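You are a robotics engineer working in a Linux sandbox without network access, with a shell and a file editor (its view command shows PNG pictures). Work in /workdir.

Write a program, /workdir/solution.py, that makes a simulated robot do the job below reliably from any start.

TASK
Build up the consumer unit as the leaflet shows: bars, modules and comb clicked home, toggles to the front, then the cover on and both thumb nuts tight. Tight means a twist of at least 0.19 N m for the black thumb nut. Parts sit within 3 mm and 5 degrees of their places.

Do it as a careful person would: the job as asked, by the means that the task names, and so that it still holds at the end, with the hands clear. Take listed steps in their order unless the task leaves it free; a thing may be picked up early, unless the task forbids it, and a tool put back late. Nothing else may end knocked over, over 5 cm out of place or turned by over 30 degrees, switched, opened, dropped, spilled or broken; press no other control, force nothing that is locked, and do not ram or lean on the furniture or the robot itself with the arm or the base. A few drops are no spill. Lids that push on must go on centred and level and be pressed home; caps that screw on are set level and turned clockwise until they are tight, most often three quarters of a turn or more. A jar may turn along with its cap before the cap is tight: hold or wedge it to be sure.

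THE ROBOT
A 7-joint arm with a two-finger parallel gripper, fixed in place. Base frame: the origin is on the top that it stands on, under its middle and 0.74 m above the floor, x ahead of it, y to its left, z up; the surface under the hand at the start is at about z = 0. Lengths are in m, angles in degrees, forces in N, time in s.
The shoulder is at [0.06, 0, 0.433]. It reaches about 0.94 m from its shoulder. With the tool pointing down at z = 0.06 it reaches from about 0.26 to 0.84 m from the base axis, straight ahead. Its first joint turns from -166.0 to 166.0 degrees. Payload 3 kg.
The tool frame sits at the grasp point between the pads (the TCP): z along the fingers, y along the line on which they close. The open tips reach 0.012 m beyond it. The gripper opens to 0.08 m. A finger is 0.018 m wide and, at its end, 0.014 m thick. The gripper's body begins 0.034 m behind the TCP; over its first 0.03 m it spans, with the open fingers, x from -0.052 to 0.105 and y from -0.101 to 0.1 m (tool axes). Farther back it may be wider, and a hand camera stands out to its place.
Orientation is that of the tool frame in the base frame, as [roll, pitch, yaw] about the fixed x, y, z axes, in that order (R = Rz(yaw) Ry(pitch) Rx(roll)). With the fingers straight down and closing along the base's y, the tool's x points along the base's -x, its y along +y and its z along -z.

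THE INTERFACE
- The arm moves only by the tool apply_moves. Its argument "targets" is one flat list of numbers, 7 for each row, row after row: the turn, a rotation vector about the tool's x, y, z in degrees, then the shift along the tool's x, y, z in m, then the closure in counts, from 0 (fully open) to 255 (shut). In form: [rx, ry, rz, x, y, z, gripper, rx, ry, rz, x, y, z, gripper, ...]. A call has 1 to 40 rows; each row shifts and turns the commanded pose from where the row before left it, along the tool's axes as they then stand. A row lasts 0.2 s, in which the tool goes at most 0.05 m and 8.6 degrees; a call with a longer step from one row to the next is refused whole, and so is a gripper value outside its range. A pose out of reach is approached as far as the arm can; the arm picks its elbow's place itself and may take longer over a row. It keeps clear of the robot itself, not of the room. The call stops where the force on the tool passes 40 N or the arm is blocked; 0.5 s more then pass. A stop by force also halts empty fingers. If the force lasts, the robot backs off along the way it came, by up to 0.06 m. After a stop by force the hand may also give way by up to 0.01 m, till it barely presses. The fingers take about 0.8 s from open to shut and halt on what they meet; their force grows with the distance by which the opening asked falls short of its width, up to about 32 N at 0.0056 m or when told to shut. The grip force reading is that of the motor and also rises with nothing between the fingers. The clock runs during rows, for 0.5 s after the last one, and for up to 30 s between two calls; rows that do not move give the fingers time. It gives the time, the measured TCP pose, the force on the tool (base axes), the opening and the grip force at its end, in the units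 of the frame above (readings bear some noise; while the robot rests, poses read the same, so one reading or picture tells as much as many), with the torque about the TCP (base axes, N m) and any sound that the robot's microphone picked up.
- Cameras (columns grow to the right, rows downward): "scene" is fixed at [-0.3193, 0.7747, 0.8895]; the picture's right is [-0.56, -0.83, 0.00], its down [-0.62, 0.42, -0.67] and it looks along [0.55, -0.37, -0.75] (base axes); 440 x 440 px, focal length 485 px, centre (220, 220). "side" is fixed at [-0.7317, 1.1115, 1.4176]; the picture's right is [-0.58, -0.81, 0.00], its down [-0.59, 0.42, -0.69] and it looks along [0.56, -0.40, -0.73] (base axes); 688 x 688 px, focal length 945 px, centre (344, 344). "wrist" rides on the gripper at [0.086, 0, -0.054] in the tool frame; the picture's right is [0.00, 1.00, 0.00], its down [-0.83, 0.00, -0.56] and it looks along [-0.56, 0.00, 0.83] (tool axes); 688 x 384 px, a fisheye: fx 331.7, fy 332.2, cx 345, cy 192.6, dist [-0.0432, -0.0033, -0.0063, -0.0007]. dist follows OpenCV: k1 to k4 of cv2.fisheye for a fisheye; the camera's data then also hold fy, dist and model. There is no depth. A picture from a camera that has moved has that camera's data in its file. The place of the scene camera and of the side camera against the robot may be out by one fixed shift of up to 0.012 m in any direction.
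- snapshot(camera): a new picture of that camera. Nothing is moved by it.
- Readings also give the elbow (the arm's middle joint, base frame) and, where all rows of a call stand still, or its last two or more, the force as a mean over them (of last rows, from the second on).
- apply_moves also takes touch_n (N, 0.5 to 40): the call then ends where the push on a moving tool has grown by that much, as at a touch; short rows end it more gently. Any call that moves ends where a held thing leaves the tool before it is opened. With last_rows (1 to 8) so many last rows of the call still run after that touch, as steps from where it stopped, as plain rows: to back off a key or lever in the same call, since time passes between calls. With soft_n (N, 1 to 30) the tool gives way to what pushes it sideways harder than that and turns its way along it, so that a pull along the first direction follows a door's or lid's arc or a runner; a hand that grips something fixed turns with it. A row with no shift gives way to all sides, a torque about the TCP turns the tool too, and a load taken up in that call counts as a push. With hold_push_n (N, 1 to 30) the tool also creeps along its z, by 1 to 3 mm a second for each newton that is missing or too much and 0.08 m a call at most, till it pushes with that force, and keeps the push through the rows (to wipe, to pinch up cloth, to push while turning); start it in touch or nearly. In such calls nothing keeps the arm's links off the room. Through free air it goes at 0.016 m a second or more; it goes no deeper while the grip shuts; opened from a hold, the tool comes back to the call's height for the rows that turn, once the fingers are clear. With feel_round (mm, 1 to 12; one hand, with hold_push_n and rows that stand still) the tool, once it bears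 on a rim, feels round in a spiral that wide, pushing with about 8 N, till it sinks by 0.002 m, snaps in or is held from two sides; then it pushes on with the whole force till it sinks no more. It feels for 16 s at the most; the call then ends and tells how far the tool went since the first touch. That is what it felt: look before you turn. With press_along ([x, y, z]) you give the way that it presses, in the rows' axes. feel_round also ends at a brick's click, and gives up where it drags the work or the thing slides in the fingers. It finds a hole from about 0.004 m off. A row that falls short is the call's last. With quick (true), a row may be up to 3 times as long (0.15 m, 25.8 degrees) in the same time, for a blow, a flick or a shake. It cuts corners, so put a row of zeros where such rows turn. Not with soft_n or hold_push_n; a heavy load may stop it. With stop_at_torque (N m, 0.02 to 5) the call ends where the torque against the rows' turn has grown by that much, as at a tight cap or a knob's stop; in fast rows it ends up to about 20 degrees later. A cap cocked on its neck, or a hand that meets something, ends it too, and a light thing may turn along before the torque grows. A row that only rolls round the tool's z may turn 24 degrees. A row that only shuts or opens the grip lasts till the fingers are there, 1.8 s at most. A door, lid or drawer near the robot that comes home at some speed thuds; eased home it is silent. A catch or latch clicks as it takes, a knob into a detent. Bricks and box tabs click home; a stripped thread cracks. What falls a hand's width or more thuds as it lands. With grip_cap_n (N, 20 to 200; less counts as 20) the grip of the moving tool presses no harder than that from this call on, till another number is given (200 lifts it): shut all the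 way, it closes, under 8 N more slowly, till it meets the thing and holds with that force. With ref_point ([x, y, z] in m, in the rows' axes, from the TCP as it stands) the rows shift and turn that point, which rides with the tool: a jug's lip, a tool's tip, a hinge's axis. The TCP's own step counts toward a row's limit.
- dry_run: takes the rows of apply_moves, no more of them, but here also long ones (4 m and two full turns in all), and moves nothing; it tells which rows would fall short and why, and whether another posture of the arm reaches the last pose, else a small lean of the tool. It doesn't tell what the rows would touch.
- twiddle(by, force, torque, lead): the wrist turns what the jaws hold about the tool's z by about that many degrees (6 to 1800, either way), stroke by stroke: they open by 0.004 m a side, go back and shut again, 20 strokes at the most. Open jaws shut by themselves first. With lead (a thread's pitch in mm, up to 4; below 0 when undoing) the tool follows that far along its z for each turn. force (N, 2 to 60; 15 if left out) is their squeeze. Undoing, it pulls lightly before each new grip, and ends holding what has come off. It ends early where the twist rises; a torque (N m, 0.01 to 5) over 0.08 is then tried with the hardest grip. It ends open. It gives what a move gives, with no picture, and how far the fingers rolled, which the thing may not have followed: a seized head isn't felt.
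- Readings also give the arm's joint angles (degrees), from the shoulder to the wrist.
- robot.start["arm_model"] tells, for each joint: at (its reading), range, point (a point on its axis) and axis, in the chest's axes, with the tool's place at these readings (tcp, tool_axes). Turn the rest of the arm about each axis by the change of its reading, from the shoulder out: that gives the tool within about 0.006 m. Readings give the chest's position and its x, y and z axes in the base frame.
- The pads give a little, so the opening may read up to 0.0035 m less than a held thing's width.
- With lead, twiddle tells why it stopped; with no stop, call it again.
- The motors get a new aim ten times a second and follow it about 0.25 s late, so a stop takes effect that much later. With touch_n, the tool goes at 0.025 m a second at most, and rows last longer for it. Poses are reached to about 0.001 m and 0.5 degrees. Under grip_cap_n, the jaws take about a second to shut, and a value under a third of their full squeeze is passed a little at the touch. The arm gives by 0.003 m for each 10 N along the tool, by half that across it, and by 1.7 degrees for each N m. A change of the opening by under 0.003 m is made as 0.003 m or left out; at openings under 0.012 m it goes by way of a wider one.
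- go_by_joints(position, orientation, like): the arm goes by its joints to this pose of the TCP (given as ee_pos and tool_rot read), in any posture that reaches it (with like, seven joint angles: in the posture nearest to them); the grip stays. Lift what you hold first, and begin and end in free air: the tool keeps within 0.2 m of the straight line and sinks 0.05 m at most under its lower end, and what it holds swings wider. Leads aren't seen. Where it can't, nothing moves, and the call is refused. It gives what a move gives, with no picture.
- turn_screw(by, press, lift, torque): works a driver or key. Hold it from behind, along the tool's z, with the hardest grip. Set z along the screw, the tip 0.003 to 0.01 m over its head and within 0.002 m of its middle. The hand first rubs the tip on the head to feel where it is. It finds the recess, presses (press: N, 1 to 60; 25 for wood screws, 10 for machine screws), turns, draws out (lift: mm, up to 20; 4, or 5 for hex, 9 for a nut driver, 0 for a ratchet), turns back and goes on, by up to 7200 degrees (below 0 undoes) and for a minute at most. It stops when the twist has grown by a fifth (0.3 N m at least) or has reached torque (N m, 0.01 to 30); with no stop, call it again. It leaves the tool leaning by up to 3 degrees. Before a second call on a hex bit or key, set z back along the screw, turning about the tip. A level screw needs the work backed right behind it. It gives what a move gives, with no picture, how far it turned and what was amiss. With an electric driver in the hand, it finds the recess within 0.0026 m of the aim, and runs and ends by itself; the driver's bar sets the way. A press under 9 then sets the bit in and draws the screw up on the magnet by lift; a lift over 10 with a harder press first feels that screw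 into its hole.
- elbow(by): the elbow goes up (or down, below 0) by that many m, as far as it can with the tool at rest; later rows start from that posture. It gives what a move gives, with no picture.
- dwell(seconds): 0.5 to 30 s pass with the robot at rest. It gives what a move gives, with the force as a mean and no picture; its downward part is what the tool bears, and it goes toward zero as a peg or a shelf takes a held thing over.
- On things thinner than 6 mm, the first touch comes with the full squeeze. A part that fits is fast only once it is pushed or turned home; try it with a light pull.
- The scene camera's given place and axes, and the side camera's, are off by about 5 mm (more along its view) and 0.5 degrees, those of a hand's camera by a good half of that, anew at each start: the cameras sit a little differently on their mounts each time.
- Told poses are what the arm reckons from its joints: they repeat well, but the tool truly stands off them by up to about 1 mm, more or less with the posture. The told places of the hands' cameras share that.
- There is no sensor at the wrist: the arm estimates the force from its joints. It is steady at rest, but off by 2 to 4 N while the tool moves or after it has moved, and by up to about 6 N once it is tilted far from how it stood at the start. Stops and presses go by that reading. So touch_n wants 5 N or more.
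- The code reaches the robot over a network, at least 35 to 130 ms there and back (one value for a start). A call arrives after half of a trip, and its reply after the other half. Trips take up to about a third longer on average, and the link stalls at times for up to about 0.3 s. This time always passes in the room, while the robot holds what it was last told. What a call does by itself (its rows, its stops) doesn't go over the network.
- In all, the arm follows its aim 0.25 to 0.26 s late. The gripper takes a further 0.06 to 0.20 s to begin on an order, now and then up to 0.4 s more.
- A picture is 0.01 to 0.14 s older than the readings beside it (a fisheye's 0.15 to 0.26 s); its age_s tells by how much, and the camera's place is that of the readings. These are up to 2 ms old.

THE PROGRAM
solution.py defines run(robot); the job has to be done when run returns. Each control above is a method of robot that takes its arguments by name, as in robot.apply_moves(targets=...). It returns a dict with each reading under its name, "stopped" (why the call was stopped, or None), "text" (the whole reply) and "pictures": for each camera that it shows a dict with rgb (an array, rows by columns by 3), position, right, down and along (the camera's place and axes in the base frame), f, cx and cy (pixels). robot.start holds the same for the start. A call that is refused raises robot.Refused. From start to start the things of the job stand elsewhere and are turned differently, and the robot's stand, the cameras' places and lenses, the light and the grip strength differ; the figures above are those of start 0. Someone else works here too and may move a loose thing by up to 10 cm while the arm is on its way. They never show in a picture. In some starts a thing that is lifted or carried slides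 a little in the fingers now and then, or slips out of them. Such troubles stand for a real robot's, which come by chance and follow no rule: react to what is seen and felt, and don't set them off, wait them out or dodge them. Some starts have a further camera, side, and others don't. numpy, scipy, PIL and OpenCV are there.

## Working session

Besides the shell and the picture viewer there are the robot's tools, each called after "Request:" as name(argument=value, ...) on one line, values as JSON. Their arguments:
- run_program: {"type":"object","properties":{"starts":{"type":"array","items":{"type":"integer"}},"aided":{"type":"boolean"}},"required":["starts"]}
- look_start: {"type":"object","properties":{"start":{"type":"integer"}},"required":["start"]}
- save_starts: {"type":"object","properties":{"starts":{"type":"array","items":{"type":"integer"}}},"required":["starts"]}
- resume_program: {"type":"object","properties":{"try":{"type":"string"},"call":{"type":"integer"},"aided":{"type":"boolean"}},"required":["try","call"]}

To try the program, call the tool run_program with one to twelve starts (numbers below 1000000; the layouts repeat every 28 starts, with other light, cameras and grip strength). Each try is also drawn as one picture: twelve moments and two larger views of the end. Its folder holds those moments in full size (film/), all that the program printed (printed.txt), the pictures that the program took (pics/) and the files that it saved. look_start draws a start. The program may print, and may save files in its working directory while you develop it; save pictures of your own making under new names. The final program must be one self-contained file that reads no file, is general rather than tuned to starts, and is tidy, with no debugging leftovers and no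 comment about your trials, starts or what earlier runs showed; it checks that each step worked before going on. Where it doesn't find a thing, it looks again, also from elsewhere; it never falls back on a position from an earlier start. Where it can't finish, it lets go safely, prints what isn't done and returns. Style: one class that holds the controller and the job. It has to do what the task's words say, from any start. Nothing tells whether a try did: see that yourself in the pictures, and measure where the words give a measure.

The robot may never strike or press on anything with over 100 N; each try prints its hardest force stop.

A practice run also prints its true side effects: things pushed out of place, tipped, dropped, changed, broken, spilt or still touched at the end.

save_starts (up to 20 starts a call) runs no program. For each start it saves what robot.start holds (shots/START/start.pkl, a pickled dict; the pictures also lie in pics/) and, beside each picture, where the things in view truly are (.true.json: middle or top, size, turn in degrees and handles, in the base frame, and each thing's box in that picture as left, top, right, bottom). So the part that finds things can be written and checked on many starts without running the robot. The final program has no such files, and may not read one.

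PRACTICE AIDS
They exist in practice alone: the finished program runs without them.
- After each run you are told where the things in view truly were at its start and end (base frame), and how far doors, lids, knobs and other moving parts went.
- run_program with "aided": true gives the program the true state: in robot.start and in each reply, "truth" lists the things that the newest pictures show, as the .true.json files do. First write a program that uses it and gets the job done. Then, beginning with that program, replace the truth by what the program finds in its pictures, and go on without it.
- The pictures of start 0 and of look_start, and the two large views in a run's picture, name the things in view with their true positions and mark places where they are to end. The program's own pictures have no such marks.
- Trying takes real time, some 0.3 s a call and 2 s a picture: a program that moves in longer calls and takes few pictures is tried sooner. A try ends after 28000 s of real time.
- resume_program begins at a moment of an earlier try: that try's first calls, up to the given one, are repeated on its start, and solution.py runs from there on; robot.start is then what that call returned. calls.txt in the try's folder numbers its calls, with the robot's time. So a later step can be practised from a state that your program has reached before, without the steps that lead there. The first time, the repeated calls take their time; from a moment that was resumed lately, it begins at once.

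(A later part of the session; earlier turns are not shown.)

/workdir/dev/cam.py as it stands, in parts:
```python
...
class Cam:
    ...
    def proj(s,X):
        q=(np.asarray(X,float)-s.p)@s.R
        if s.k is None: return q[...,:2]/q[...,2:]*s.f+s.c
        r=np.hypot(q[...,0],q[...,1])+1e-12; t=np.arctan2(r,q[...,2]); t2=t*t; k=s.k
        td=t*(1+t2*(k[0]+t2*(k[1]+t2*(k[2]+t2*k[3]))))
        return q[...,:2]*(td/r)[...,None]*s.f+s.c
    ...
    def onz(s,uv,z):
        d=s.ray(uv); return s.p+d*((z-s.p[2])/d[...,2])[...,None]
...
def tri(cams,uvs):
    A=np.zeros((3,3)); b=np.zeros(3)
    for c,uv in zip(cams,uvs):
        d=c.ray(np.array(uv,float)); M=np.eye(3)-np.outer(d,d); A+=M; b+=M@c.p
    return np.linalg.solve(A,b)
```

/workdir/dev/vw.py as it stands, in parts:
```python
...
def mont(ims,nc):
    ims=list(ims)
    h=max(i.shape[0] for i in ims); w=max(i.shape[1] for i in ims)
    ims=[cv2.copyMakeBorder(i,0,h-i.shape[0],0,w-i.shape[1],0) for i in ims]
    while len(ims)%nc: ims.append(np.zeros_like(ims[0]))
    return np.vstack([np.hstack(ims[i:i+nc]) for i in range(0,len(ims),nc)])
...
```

View /workdir/v/b.png

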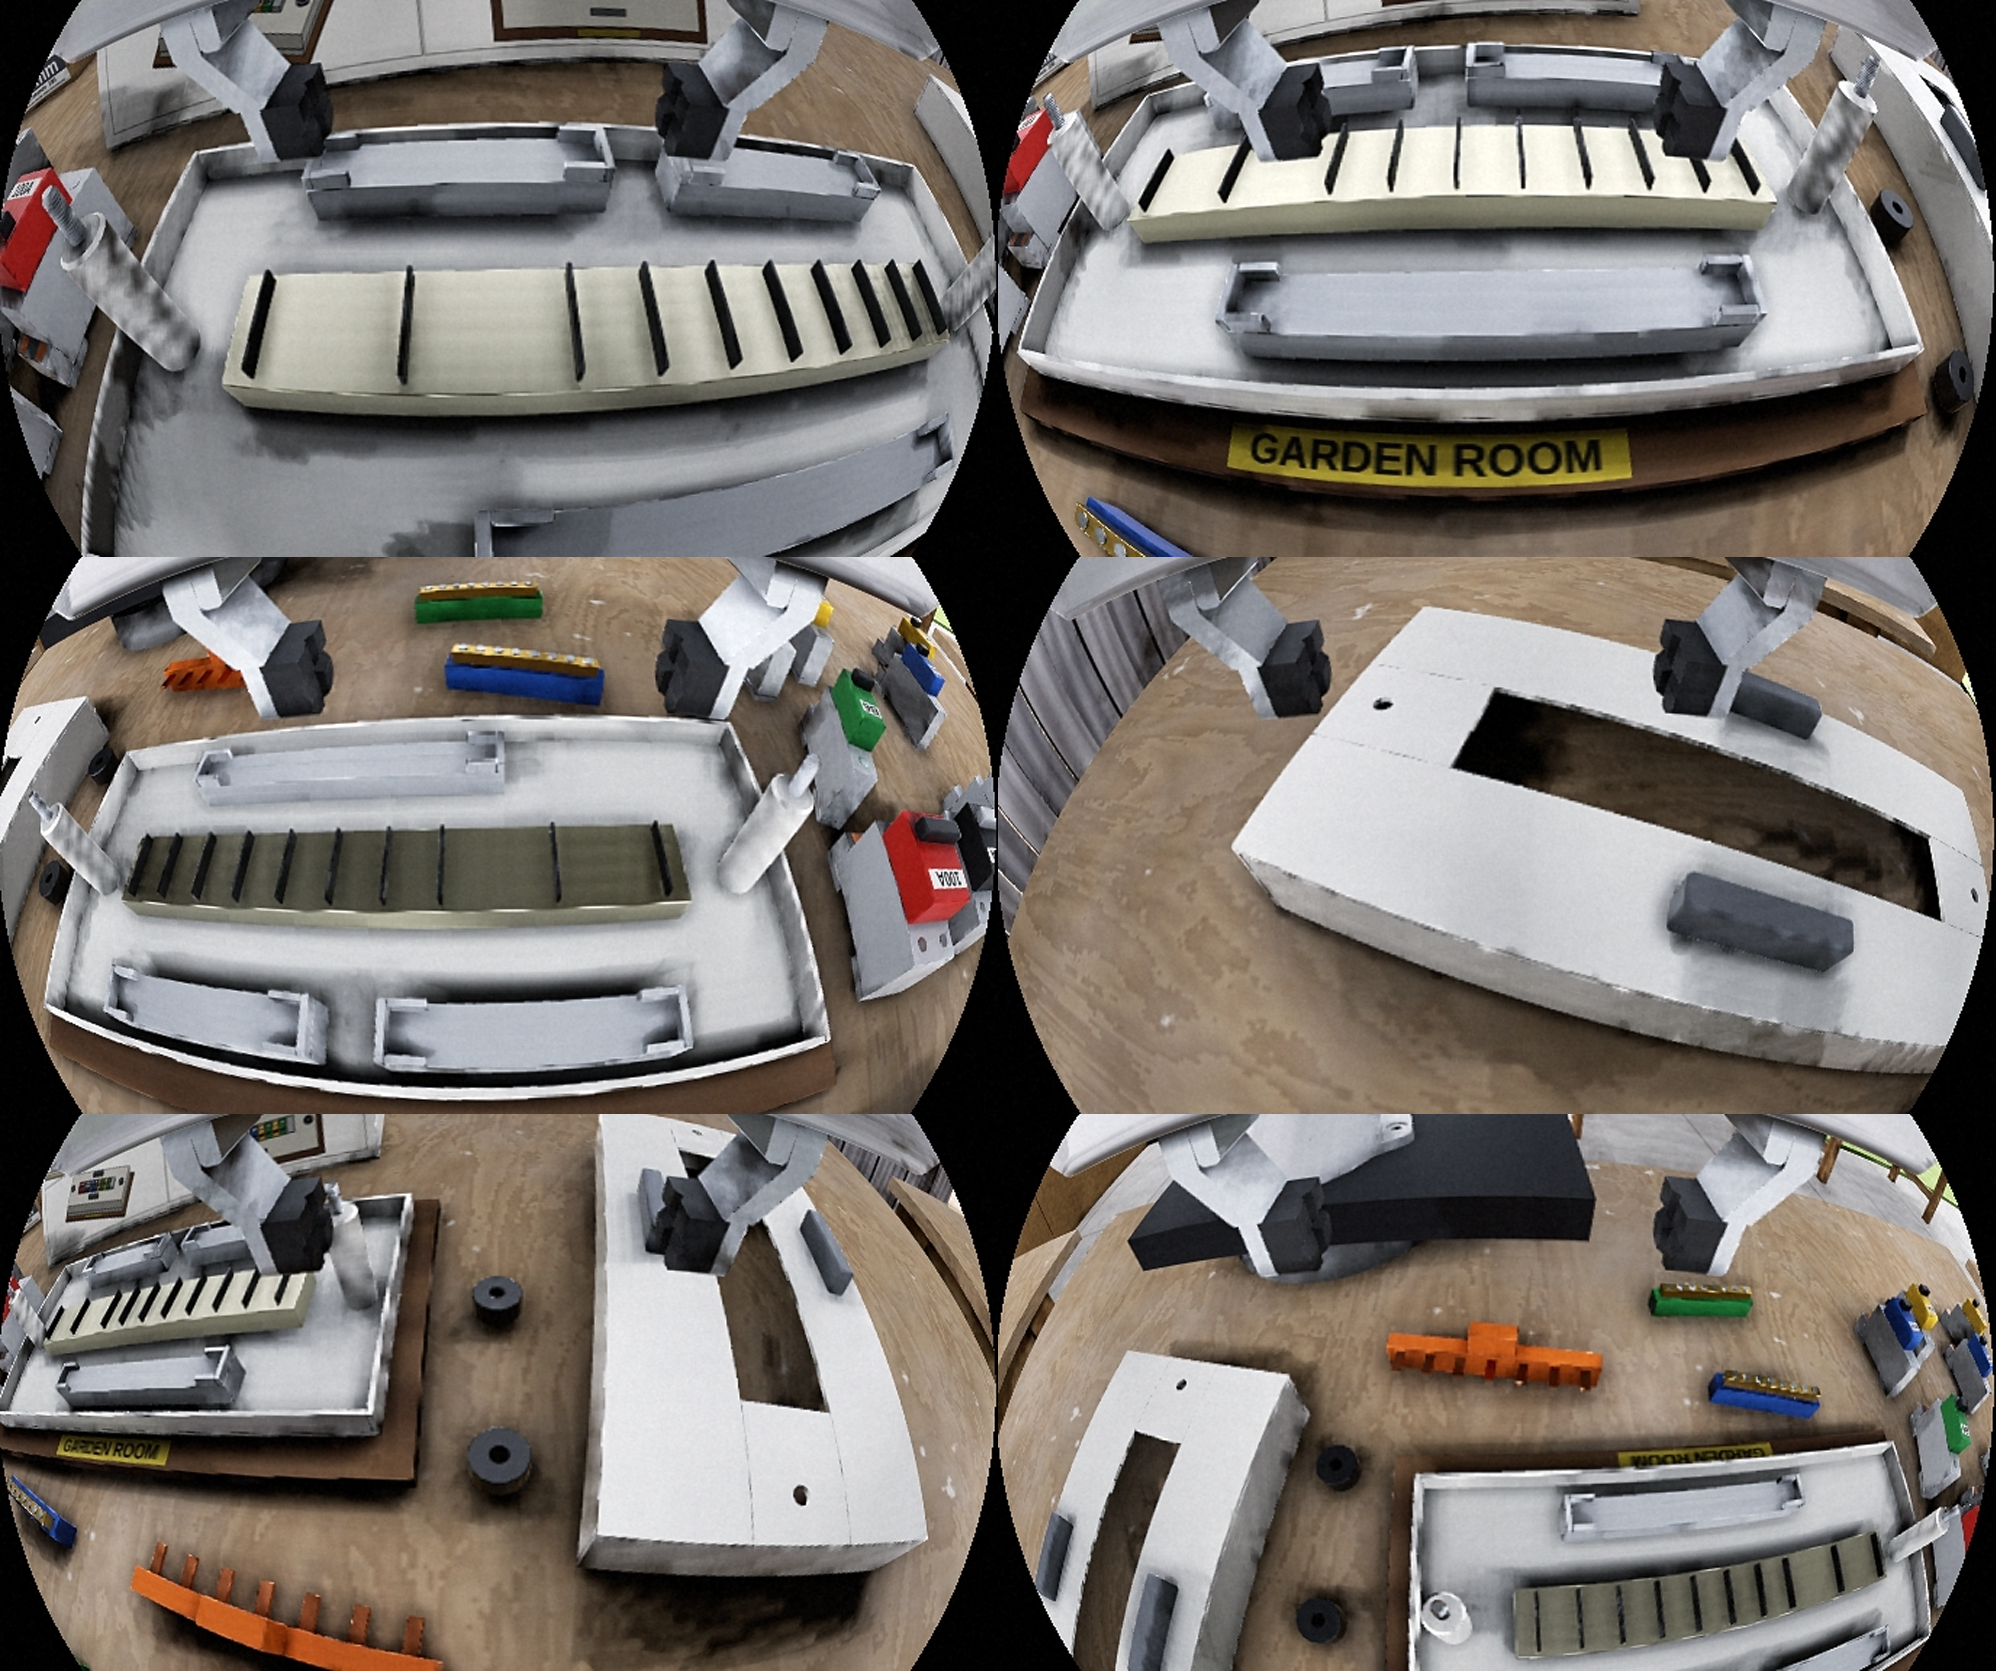

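```bash
cd /workdir; cat > dev/meas.py <<'E'
import sys; sys.path.insert(0,'/workdir/dev')
from cam import *; from vw import *; from base import Rz
np.set_printoptions(precision=1,suppress=True,linewidth=150)
L=pickle.load(open('/workdir/runs/005_start4/log.pkl','rb')); corr=np.load('/workdir/runs/005_start4/corr.npy')
C=[Cam(l['pic'],corr) for l in L]
def M(views,k=1.45,nc=2):
    w,h=round(688*k),round(384*k)
    def f(X,Y):
        t=int(Y//h)*nc+int(X//w); x,y=X%w,Y%h
        return C[views[t]],(687-((x+.5)/k-.5),383-((y+.5)/k-.5))
    return f
def T(f,o,yaw,name,*pts,z=None):
    cs,uv=zip(*[f(*p) for p in pts])
    X=tri(cs,uv) if z is None else cs[0].onz(np.array(uv[0]),z)
    print(name,Rz(yaw).T@(X-[*o,0])*1e3, [round(float(np.linalg.norm(c.proj(X)-u)),1) for c,u in zip(cs,uv)])
E
python3 - <<'E'
import sys; sys.path.insert(0,'dev')
from meas import *
f=M((4,6,11,18,21,40)); t=lambda *a,**k:T(f,(0.367,0.283),-89,*a,**k)
t('rail LF',(222,386),(1128,217),(680,825)); t('rail LB',(245,275),(692,900)); t('rail RF',(1776,203),(137,838))
t('rail LF bot',(232,407),(1142,243))
t('tray FL',(1020,350),(725,723)); t('tray FR',(1923,347),(128,751)); t('tray BL',(190,153),(829,1041))
t('stud',(53,190),(1050,97),(812,760)); t('shoulder',(85,240),(1065,132),(793,793)); t('postbase',(178,352),(735,878))
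t('ch LF',(1216,322),(503,732)); t('ch RF',(1768,318),(200,750)); t('ch LB',(1232,262),(504,762),(476,513))
t('bh1 LF',(300,178),(685,987)); t('bh1 RF',(612,168),(380,998),(1413,58)); t('bh1 RB',(610,124),(377,1066))
t('bh2 LF',(661,170),(325,1000));t('bh2 RF',(879,187),(120,963))
t('fin3 front bot',(580,380),(443,833),(1329,191)); t('fin3 back top',(569,263),(441,904)); t('fin1 back top',(269,271),(672,895)); t('fin1 front bot',(248,377),(656,828))
t('label FL',(1228,470),z=0.012);t('label BR',(1632,430),z=0.012);t('label FR',(1631,479),z=0.012)
t('board FR',(415,1481),(1396,1455));t('board BR',(441,1200),z=0.012)
t=lambda *a,**k:T(f,(0.391,-0.075),-9,*a,**k)
t('cover c1',(595,1538),(1289,1372));t('cover c2',(927,1541),(1129,1351));t('hole',(801,1496),(1181,1385));t('win1',(741,1402),(1179,1438));t('win2',(828,1411),(1136,1432))
t('cover c1b',(581,1567),(1310,1412))
for p in ((1232,847),(1423,606),(1382,704),(1494,688),(1453,767),(1941,918)): t('cv',p,z=0.046)
for p in ((1683,872),(1853,922),(1673,902),(1833,958)): t('hd',p,z=0.062)
t('hd',(1850,961),z=0.046)
t=lambda *a,**k:T(f,(0,0),0,*a,**k)
for p in ((1590,1237),(1141,1266)): t('plate bot',p,z=0.08)
for p in ((1595,1198),(1128,1240)): t('plate top',p,z=0.1)
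cv2.imwrite('v/b.png',mont([up(L[i]['pic']['rgb'],1.45) for i in (24,25,26,28,29,30,37,38,41,42)],2)[:557*3])
E
```

```text
rail LF [-122.9  -16.3   29. ] [3.1, 1.2, 2.1]
rail LB [-121.6   16.9   30.2] [1.7, 1.4]
rail RF [120.6 -15.4  29.2] [3.1, 2.2]
rail LF bot [-126.3  -16.7   13.1] [2.8, 2.0]
tray FL [-167.6  -78.6   30. ] [0.5, 0.6]
tray FR [167.5 -78.6  30.1] [0.1, 0.0]
tray BL [-173.    80.    28.7] [2.4, 2.9]
stud [-149.9    0.3   88.1] [2.0, 1.1, 0.3]
shoulder [-151.4   -0.1   69.7] [2.6, 2.0, 1.8]
postbase [-154.    -0.6   12.2] [1.6, 1.3]
ch LF [-54.6 -63.2  34.8] [0.5, 0.3]
ch RF [ 94.5 -63.6  35.1] [4.8, 2.5]
ch LB [-54.6 -44.8  35.8] [0.8, 0.7, 1.7]
bh1 LF [-110.4   50.5   35.1] [1.1, 1.1]
bh1 RF [-12.8  50.8  37.3] [4.7, 2.0, 4.9]
bh1 RB [-11.8  71.8  35.7] [3.2, 3.6]
bh2 LF [ 4.3 51.8 34.1] [2.3, 2.4]
bh2 RF [102.   48.8  37.2] [1.7, 2.0]
fin3 front bot [-31.1 -14.4  30.9] [1.3, 1.0, 1.1]
fin3 back top [-31.1  16.4  33.2] [0.5, 0.4]
fin1 back top [-112.3   16.    33.2] [0.7, 0.6]
fin1 front bot [-112.9  -14.6   30.4] [0.2, 0.2]
label FL [-56.  -98.7  12. ] [0.0]
label BR [ 55.6 -84.2  12. ] [0.0]
label FR [ 53.8 -97.8  12. ] [0.0]
board FR [185.1 -99.1  11.2] [1.5, 1.0]
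board BR [186.8  98.5  12. ] [0.0]
cover c1 [-170.1   82.2   46.3] [0.8, 0.4]
cover c2 [-170.5  -76.6   44.4] [0.3, 0.2]
hole [-149.6    2.2   45.1] [0.3, 0.1]
win1 [-112.5   25.7   47.8] [1.3, 0.8]
win2 [-109.4  -20.9   44.5] [0.5, 0.3]
cover c1b [-169.1   80.7    2.2] [2.4, 1.3]
cv [168.6  80.8  46. ] [0.0]
cv [168.5 -76.3  46. ] [0.0]
cv [149.    2.8  46. ] [0.0]
cv [110.  -19.6  46. ] [0.0]
cv [109.1  25.6  46. ] [0.0]
cv [-103.4   26.4   46. ] [0.0]
hd [32.1 52.5 62. ] [0.0]
hd [-28.2  52.4  62. ] [0.0]
hd [33.7 62.2 62. ] [0.0]
hd [-19.4  66.   62. ] [0.0]
hd [-39.9  56.6  46. ] [0.0]
plate bot [158.9 213.6  80. ] [0.0]
plate bot [ 154.3 -120.1   80. ] [0.0]
plate top [144.  216.6 100. ] [0.0]
plate top [ 142.  -133.1  100. ] [0.0]
```

View /workdir/v/b.png

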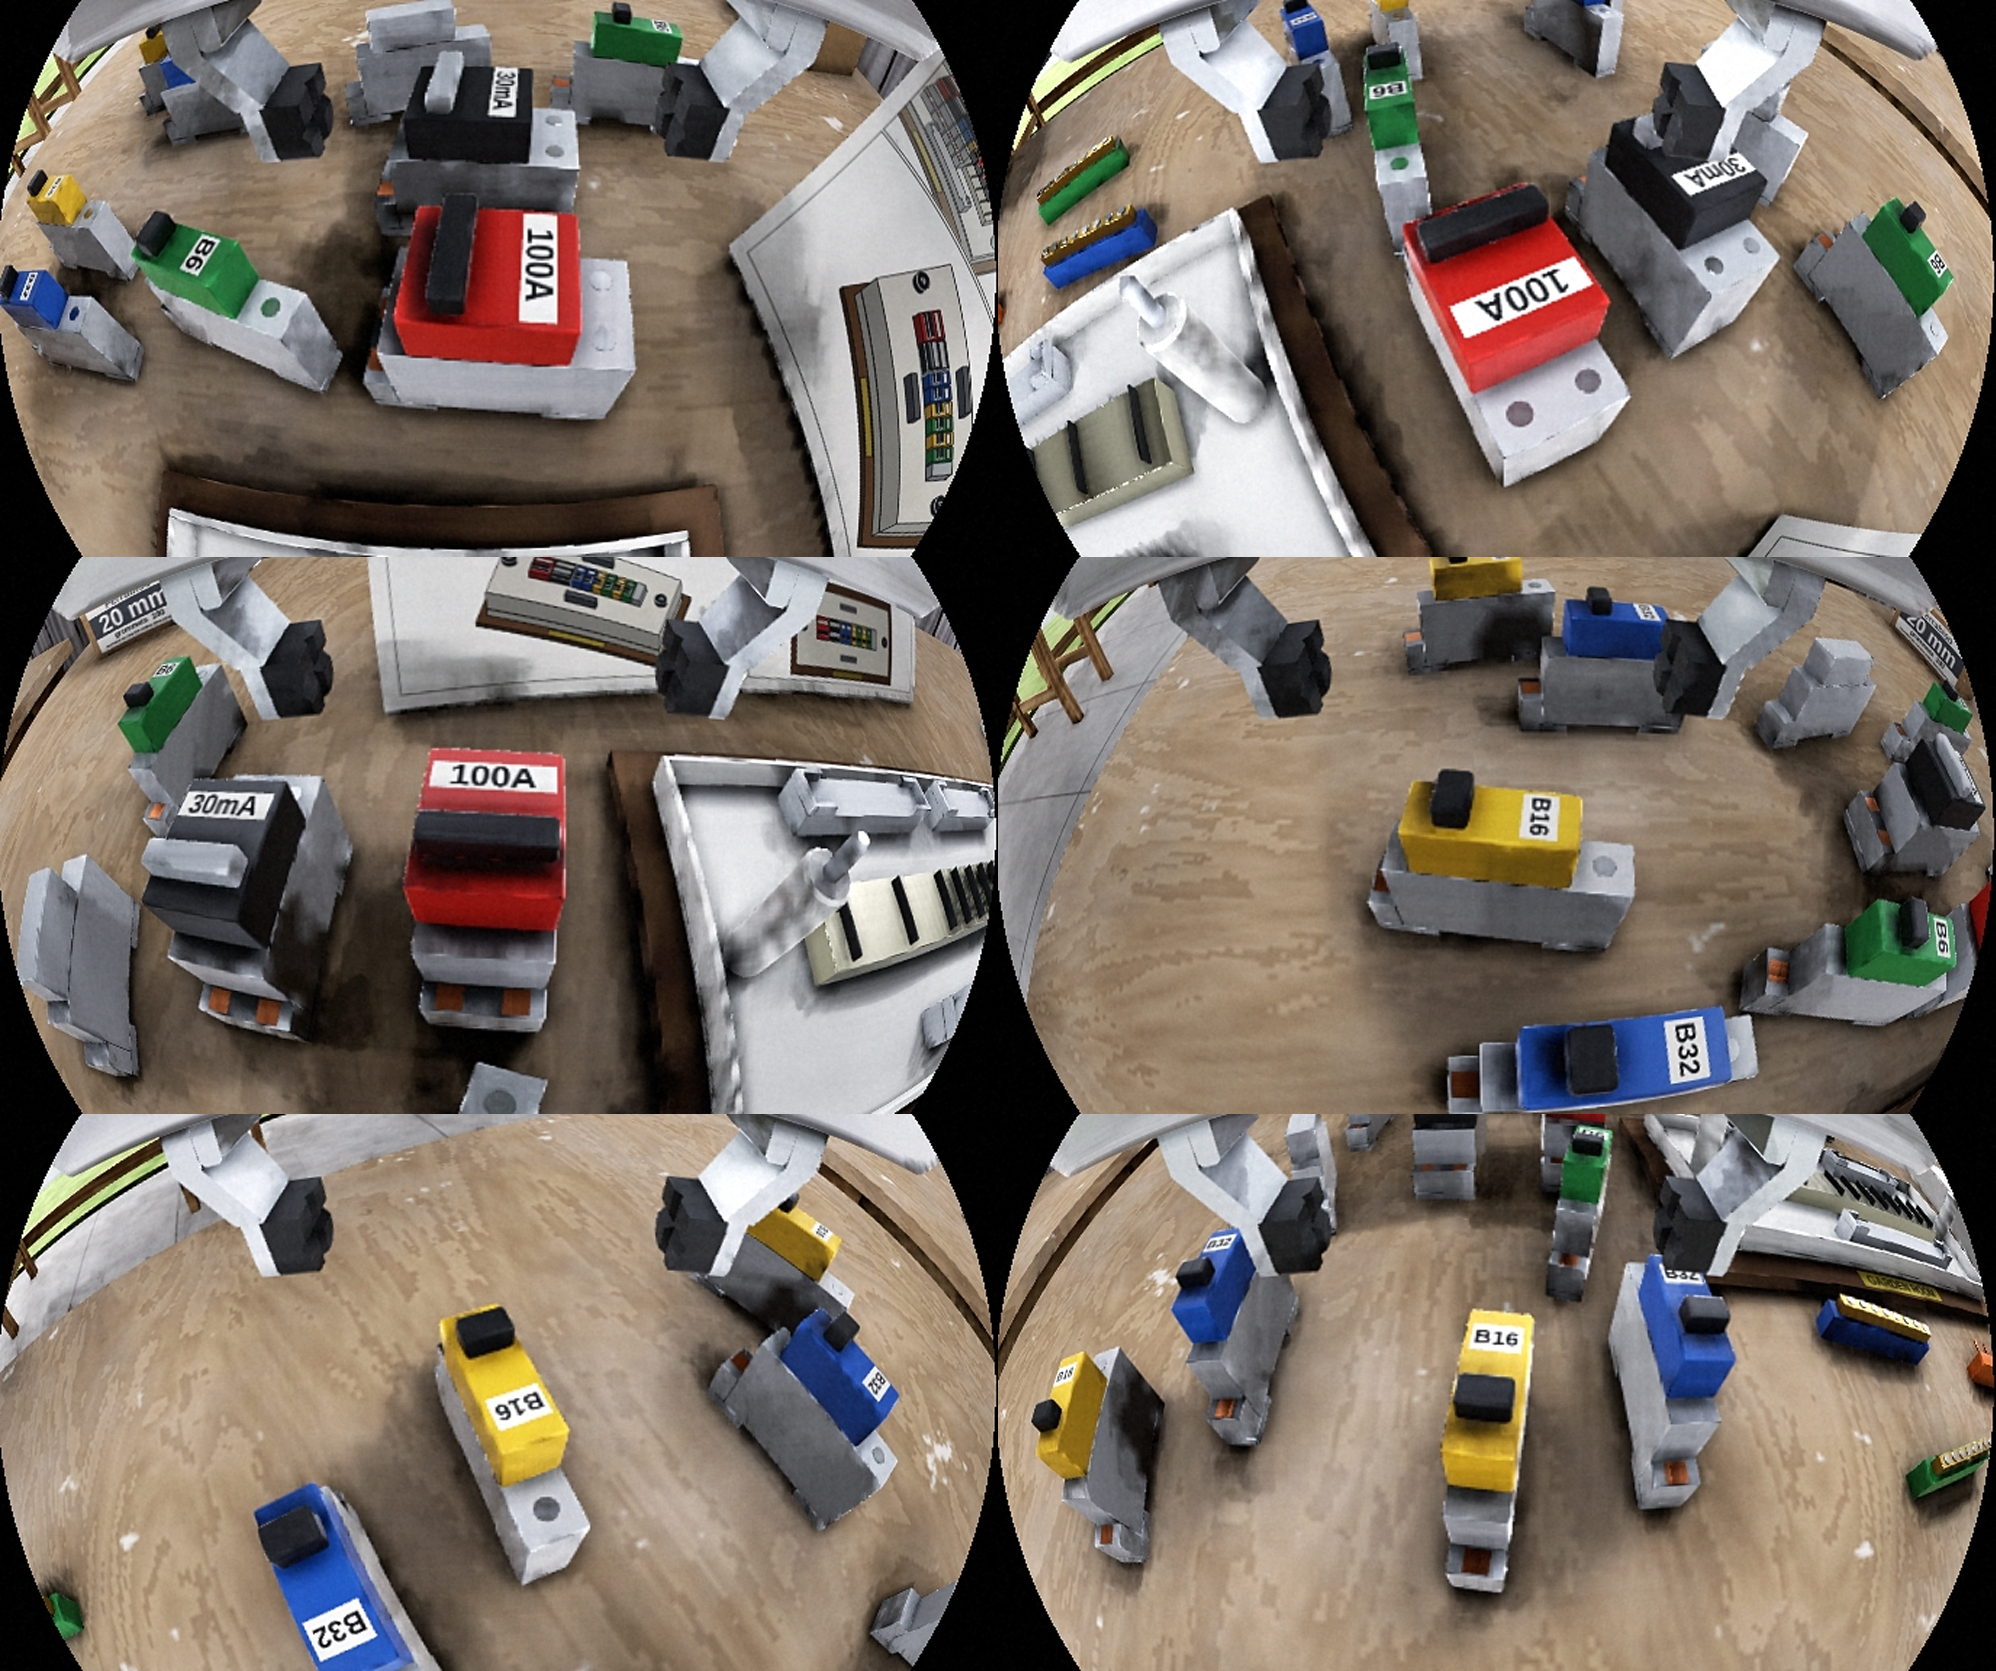

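```bash
cd /workdir; python3 - <<'E'
import sys; sys.path.insert(0,'dev')
from meas import *
f=M((24,25,26,28,29,30)); t=lambda *a,**k:T(f,(0.388,0.522),-94,*a,**k)
t('nose top R front',(395,320),(1403,222),(567,872)); t('nose top R back',(581,334),(1471,366),(564,753)); t('nose top L back',(578,214),(1610,301),(429,748))
t('nose bot R back',(573,366),(1477,394));t('nose bot R front',(404,356),(561,928))
t('body top R back',(635,368),(1505,456));t('body top L back',(625,259),(1630,397)); t('body top R front',(377,358),(556,958))
t('body bot R back',(605,419),(1507,486))
t('ledge top R front',(364,370),(546,1018)); t('ledge top L front',(421,1014),z=0.02); t('ledge bot',(541,1031),z=0)
t('label RB',(556,324),(1461,335),(557,762));t('label RF',(519,321),(1448,305),(558,794))
t('toggle top RF',(426,288),(1419,233),(561,843));t('toggle top RB',(466,290),(1430,255),(561,817))
for p in ((409,408),(541,418),(541,412),(371,404)): 
    c,uv=f(*p); d=Rz(-94).T@c.ray(np.array(uv)); o=Rz(-94).T@(c.p-[.388,.522,0]); print('side',(o+d*(0.019-o[0])/d[0])*1e3)
t=lambda *a,**k:T(f,(0.157,0.573),-97,*a,**k)
t('nose top R front',(1398,819),(439,1320),(1516,1453)); t('nose top R back',(1581,832),(500,1456),(1533,1314))
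t('nose bot R back',(1574,886),(505,1486));t('body top R back',(1635,889),(521,1548));t('body top L back',(1634,845),(588,1528))
t('body top R front',(1379,869),(1510,1518));t('ledge top R front',(1367,901),(1505,1577))
t('label RB',(1549,840),(493,1426),(1524,1326));t('label RF',(1519,835),(484,1404),(1523,1353))
t('toggle top RF',(1432,800),(456,1316),(1513,1400));t('toggle top RB',(1468,803),(465,1336),(1514,1376))
for p in ((1421,937),(1542,949),(1542,941),(1375,928),(1608,950),(1398,905)): 
    c,uv=f(*p); d=Rz(-97).T@c.ray(np.array(uv)); o=Rz(-97).T@(c.p-[.157,.573,0]); print('side',(o+d*(0.009-o[0])/d[0])*1e3)
cv2.imwrite('v/b.png',mont([up(L[i]['pic']['rgb'],1.45) for i in (37,38,41,42)],2)[:557*3])
E
```

```text
nose top R front [ 18.2 -19.4  69.3] [5.3, 1.4, 4.2]
nose top R back [17.8 22.7 64.5] [0.5, 0.9, 0.7]
nose top L back [-19.7  22.6  64.5] [1.2, 1.0, 0.7]
nose bot R back [17.2 23.1 45.9] [1.2, 1.3]
nose bot R front [ 18.7 -22.2  47.5] [0.2, 0.2]
body top R back [17.7 40.8 46. ] [0.0, 0.0]
body top L back [-19.3  41.3  45.1] [1.7, 2.0]
body top R front [ 18.3 -30.   44.8] [1.5, 1.6]
body bot R back [16.8 41.7 -0.4] [1.4, 1.5]
ledge top R front [ 16.4 -40.5  26.2] [3.1, 3.4]
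ledge top L front [-19.1 -41.6  20. ] [0.0]
ledge bot [ 18.3 -40.4   0. ] [0.0]
label RB [16.5 16.4 67.1] [1.0, 1.4, 1.9]
label RF [16.1  7.2 65.7] [1.7, 0.9, 1.0]
toggle top RF [ 15.  -12.6  72.9] [6.4, 4.8, 2.5]
toggle top RB [15.  -4.6 72.6] [6.4, 3.7, 3.9]
side [ 19.  -27.8   3.8]
side [19.  18.5  3.4]
side [19.  17.9 10. ]
side [ 19.  -42.    3.5]
nose top R front [  7.3 -22.5  67.4] [5.3, 3.6, 2.8]
nose top R back [ 7.4 21.2 67. ] [8.4, 5.7, 4.1]
nose bot R back [ 7.1 22.2 46.4] [0.8, 0.8]
body top R back [ 9.7 39.2 50. ] [2.6, 2.9]
body top L back [-8.7 40.7 44.6] [1.0, 1.2]
body top R front [  8.5 -31.5  47.8] [1.2, 1.3]
ledge top R front [  8.4 -41.5  24. ] [0.1, 0.1]
label RB [ 6.8 14.4 66.8] [2.3, 1.7, 1.6]
label RF [ 6.4  6.9 65.5] [2.9, 2.2, 1.6]
toggle top RF [  5.5 -13.8  75.2] [2.4, 1.6, 2.9]
toggle top RB [ 5.3 -6.4 74.6] [3.5, 0.5, 3.1]
side [  9.  -26.5   0. ]
side [ 9.  17.3  1.2]
side [ 9.  16.7  8.8]
side [  9.  -43.5   2.6]
side [ 9.  40.5  5. ]
side [  9.  -30.3  25.5]
```

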